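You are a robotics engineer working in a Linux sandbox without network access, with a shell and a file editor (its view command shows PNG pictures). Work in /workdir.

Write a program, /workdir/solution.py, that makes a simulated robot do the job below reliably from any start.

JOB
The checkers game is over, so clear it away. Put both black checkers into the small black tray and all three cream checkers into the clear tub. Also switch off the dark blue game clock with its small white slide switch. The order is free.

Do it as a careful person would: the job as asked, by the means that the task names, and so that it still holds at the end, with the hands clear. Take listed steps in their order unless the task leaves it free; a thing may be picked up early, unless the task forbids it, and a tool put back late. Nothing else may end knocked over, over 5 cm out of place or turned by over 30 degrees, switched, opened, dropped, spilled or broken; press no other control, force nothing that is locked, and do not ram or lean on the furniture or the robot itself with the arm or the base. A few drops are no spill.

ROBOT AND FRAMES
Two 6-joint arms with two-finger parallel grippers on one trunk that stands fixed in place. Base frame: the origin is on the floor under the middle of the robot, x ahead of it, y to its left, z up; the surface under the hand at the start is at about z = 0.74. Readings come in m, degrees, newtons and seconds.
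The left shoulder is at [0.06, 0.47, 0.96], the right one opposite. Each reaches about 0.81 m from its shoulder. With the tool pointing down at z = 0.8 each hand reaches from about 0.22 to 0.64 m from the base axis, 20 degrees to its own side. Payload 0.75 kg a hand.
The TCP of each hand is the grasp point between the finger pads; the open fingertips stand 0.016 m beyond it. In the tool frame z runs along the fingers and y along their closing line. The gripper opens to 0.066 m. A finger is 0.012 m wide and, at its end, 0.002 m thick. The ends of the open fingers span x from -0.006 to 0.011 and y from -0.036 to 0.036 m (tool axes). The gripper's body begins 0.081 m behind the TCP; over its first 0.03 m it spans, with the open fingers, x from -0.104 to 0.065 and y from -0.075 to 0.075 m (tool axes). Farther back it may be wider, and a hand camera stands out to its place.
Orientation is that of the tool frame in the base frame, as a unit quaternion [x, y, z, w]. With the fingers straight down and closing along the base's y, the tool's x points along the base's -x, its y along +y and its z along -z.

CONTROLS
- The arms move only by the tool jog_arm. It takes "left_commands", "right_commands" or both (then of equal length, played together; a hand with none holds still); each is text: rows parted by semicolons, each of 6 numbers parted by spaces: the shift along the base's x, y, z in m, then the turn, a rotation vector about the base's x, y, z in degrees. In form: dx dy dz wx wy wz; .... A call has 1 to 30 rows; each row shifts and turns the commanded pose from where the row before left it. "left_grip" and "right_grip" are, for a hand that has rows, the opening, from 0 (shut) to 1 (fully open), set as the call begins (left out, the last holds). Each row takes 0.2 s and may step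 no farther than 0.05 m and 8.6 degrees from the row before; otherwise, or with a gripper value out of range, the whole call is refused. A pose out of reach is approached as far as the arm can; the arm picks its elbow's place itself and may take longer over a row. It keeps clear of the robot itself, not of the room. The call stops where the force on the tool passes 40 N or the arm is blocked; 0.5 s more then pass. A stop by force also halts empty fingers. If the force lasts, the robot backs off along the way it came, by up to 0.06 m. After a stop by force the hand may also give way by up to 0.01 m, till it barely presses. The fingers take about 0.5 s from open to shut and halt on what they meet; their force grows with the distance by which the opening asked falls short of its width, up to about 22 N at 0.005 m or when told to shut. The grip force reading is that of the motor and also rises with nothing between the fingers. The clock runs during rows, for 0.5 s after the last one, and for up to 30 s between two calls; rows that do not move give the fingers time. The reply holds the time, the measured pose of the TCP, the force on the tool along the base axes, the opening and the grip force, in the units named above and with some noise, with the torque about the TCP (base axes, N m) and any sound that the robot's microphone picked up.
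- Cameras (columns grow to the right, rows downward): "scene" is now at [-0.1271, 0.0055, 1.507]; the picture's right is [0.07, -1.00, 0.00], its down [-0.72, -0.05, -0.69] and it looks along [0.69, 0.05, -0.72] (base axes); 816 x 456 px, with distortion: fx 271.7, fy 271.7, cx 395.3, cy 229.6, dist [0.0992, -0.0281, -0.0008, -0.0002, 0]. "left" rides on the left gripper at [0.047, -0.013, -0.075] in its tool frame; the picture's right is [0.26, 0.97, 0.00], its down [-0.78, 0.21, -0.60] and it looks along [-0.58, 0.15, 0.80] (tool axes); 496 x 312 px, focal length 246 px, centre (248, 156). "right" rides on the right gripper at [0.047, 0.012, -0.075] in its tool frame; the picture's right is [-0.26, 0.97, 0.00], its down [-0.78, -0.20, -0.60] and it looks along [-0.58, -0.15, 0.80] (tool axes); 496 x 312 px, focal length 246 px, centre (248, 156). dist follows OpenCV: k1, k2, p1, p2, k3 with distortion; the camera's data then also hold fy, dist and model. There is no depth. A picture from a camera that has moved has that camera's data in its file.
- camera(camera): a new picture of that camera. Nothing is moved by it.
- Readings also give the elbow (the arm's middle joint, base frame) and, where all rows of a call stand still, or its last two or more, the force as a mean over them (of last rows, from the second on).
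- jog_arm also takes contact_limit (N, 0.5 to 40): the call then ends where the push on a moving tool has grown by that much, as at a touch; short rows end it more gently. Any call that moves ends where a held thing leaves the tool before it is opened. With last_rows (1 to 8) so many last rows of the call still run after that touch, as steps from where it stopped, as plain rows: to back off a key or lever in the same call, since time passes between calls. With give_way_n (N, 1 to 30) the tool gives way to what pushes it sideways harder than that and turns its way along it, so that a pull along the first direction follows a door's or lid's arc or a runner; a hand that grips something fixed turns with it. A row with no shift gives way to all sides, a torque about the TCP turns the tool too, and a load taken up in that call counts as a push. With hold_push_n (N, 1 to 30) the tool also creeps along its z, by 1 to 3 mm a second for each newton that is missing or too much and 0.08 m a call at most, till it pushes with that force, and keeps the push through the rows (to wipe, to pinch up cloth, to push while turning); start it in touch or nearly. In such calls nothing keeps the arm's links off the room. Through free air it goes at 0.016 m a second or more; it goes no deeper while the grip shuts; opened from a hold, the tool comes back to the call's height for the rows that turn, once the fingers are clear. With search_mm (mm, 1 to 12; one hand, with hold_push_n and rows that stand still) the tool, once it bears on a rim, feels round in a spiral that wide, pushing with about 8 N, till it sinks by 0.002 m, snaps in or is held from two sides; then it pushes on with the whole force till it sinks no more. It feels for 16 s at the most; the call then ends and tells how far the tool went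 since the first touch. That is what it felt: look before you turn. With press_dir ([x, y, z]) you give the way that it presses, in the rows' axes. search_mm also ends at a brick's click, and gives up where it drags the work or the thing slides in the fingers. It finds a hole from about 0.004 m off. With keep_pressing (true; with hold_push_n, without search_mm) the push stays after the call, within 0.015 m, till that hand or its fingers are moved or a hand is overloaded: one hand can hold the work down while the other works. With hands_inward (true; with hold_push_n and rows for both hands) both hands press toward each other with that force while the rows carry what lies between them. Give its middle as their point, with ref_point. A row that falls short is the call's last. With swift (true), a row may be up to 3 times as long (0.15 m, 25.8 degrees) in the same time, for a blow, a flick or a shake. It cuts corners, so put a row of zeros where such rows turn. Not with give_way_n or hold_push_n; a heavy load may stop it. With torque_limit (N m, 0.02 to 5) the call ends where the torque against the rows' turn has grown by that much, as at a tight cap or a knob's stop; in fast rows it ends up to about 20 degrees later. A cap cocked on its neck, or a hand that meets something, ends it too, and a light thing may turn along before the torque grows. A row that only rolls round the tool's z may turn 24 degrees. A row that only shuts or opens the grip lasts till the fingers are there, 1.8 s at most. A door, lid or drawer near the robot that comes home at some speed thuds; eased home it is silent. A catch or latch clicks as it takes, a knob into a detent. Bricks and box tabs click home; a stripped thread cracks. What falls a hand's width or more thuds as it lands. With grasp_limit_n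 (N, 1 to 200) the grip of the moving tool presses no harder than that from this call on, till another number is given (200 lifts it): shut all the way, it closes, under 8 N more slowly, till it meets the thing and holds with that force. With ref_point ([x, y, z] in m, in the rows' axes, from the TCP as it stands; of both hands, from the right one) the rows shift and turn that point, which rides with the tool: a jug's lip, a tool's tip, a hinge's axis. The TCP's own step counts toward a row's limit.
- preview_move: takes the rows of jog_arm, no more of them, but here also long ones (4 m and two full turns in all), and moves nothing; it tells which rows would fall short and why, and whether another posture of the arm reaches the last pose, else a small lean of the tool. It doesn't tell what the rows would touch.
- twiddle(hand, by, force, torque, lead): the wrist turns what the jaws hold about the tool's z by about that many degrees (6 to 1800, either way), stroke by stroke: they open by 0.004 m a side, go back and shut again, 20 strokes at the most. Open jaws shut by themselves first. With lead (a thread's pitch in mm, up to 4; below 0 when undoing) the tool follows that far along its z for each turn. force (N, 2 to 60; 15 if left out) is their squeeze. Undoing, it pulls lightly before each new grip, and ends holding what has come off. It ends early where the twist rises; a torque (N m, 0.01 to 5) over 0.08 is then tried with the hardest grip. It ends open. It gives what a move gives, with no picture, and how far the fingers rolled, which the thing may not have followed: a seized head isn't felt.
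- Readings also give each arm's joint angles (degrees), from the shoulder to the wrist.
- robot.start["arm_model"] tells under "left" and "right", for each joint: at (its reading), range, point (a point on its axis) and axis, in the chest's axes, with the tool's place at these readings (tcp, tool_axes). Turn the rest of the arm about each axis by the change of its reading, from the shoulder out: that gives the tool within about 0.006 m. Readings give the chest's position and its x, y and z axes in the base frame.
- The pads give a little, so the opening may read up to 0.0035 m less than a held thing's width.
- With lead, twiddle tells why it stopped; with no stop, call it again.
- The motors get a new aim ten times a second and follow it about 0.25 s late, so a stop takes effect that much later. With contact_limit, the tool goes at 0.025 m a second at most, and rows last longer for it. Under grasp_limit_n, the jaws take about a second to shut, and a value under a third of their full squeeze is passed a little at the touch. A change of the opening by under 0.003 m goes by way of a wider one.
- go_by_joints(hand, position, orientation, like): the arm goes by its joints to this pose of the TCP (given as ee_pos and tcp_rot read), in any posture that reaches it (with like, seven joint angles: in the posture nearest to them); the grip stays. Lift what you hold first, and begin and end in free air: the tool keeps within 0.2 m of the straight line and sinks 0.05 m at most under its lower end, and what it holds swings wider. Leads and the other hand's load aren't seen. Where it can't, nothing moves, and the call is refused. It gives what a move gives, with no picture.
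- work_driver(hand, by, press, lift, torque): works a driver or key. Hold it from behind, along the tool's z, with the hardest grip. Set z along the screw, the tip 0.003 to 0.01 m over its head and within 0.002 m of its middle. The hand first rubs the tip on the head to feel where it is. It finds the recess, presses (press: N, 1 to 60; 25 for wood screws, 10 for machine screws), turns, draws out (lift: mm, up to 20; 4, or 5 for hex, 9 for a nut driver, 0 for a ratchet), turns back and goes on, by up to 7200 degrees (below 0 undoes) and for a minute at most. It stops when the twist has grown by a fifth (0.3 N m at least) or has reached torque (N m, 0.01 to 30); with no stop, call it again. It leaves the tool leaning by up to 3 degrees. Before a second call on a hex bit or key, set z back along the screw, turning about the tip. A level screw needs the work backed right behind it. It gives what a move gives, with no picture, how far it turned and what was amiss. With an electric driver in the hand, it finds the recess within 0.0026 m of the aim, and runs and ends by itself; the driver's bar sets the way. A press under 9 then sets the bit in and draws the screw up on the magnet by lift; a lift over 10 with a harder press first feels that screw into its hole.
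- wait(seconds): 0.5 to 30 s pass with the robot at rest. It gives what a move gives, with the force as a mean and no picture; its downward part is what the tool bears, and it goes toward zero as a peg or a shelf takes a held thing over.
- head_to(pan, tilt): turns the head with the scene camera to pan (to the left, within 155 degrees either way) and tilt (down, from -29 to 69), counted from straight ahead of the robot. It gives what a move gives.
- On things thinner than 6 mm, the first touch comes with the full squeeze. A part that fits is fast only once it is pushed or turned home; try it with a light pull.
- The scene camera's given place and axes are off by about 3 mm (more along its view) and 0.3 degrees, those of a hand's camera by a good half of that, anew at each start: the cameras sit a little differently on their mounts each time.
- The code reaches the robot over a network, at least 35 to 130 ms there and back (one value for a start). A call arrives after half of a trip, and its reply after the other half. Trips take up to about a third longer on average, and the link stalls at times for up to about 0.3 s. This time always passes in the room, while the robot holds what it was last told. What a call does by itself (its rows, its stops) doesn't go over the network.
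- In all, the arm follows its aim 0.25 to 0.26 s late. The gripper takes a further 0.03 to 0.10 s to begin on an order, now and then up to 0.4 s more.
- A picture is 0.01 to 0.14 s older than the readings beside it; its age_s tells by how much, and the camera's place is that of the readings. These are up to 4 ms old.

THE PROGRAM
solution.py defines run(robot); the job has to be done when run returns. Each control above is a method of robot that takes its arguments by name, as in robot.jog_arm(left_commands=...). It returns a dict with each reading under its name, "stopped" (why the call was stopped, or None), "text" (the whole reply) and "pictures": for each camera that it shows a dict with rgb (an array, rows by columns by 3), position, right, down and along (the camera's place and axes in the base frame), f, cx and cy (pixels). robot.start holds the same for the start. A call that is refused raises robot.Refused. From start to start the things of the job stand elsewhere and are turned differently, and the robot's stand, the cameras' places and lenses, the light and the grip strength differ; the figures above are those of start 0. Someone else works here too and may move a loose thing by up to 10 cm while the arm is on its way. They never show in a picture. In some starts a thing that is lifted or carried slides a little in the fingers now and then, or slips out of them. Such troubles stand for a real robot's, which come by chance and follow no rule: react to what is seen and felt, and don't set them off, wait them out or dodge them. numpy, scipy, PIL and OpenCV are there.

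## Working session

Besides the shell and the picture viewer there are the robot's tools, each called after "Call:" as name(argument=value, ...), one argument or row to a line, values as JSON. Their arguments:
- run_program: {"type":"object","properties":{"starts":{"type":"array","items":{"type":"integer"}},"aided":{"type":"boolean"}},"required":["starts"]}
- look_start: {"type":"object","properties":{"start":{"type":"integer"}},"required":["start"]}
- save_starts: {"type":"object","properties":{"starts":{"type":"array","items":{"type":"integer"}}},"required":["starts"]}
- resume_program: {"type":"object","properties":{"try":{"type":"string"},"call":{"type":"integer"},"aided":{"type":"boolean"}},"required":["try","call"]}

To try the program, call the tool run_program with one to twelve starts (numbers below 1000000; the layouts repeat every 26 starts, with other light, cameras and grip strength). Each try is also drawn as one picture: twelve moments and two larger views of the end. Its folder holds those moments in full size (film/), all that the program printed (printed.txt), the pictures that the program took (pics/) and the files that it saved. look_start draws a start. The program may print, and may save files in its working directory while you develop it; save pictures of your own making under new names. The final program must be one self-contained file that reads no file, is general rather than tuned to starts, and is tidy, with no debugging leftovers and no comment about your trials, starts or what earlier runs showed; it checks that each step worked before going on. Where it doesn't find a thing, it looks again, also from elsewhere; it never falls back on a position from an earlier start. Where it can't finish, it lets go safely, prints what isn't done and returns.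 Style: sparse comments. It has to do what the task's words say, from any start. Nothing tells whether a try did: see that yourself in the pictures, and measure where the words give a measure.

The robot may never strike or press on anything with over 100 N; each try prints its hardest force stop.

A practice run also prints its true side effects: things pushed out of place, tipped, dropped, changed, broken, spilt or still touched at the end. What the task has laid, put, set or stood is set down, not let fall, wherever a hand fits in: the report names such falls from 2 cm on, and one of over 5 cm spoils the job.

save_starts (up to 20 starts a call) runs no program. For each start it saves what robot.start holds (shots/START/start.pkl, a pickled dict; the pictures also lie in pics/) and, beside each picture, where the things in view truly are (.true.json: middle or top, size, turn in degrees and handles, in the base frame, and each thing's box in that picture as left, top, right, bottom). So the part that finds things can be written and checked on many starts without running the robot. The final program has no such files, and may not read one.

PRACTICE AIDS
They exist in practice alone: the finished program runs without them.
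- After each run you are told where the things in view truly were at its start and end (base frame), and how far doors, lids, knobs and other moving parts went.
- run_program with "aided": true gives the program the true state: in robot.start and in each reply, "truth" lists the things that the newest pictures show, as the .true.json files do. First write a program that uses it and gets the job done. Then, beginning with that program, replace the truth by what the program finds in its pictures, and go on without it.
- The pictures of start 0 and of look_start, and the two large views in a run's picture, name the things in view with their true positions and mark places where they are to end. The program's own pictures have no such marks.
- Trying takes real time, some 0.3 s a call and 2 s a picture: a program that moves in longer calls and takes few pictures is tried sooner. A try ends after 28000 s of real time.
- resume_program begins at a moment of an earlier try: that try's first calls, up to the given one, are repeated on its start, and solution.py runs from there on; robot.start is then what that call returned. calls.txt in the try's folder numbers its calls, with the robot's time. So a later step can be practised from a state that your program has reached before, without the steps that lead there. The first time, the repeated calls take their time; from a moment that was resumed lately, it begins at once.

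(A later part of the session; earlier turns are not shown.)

View /workdir/dev/m.png

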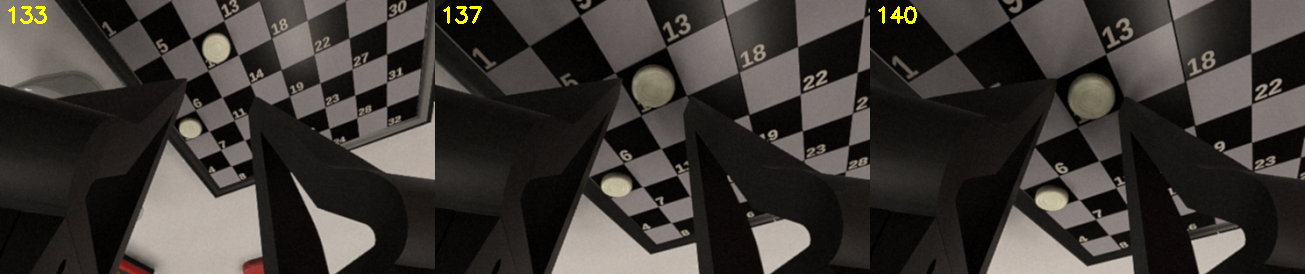

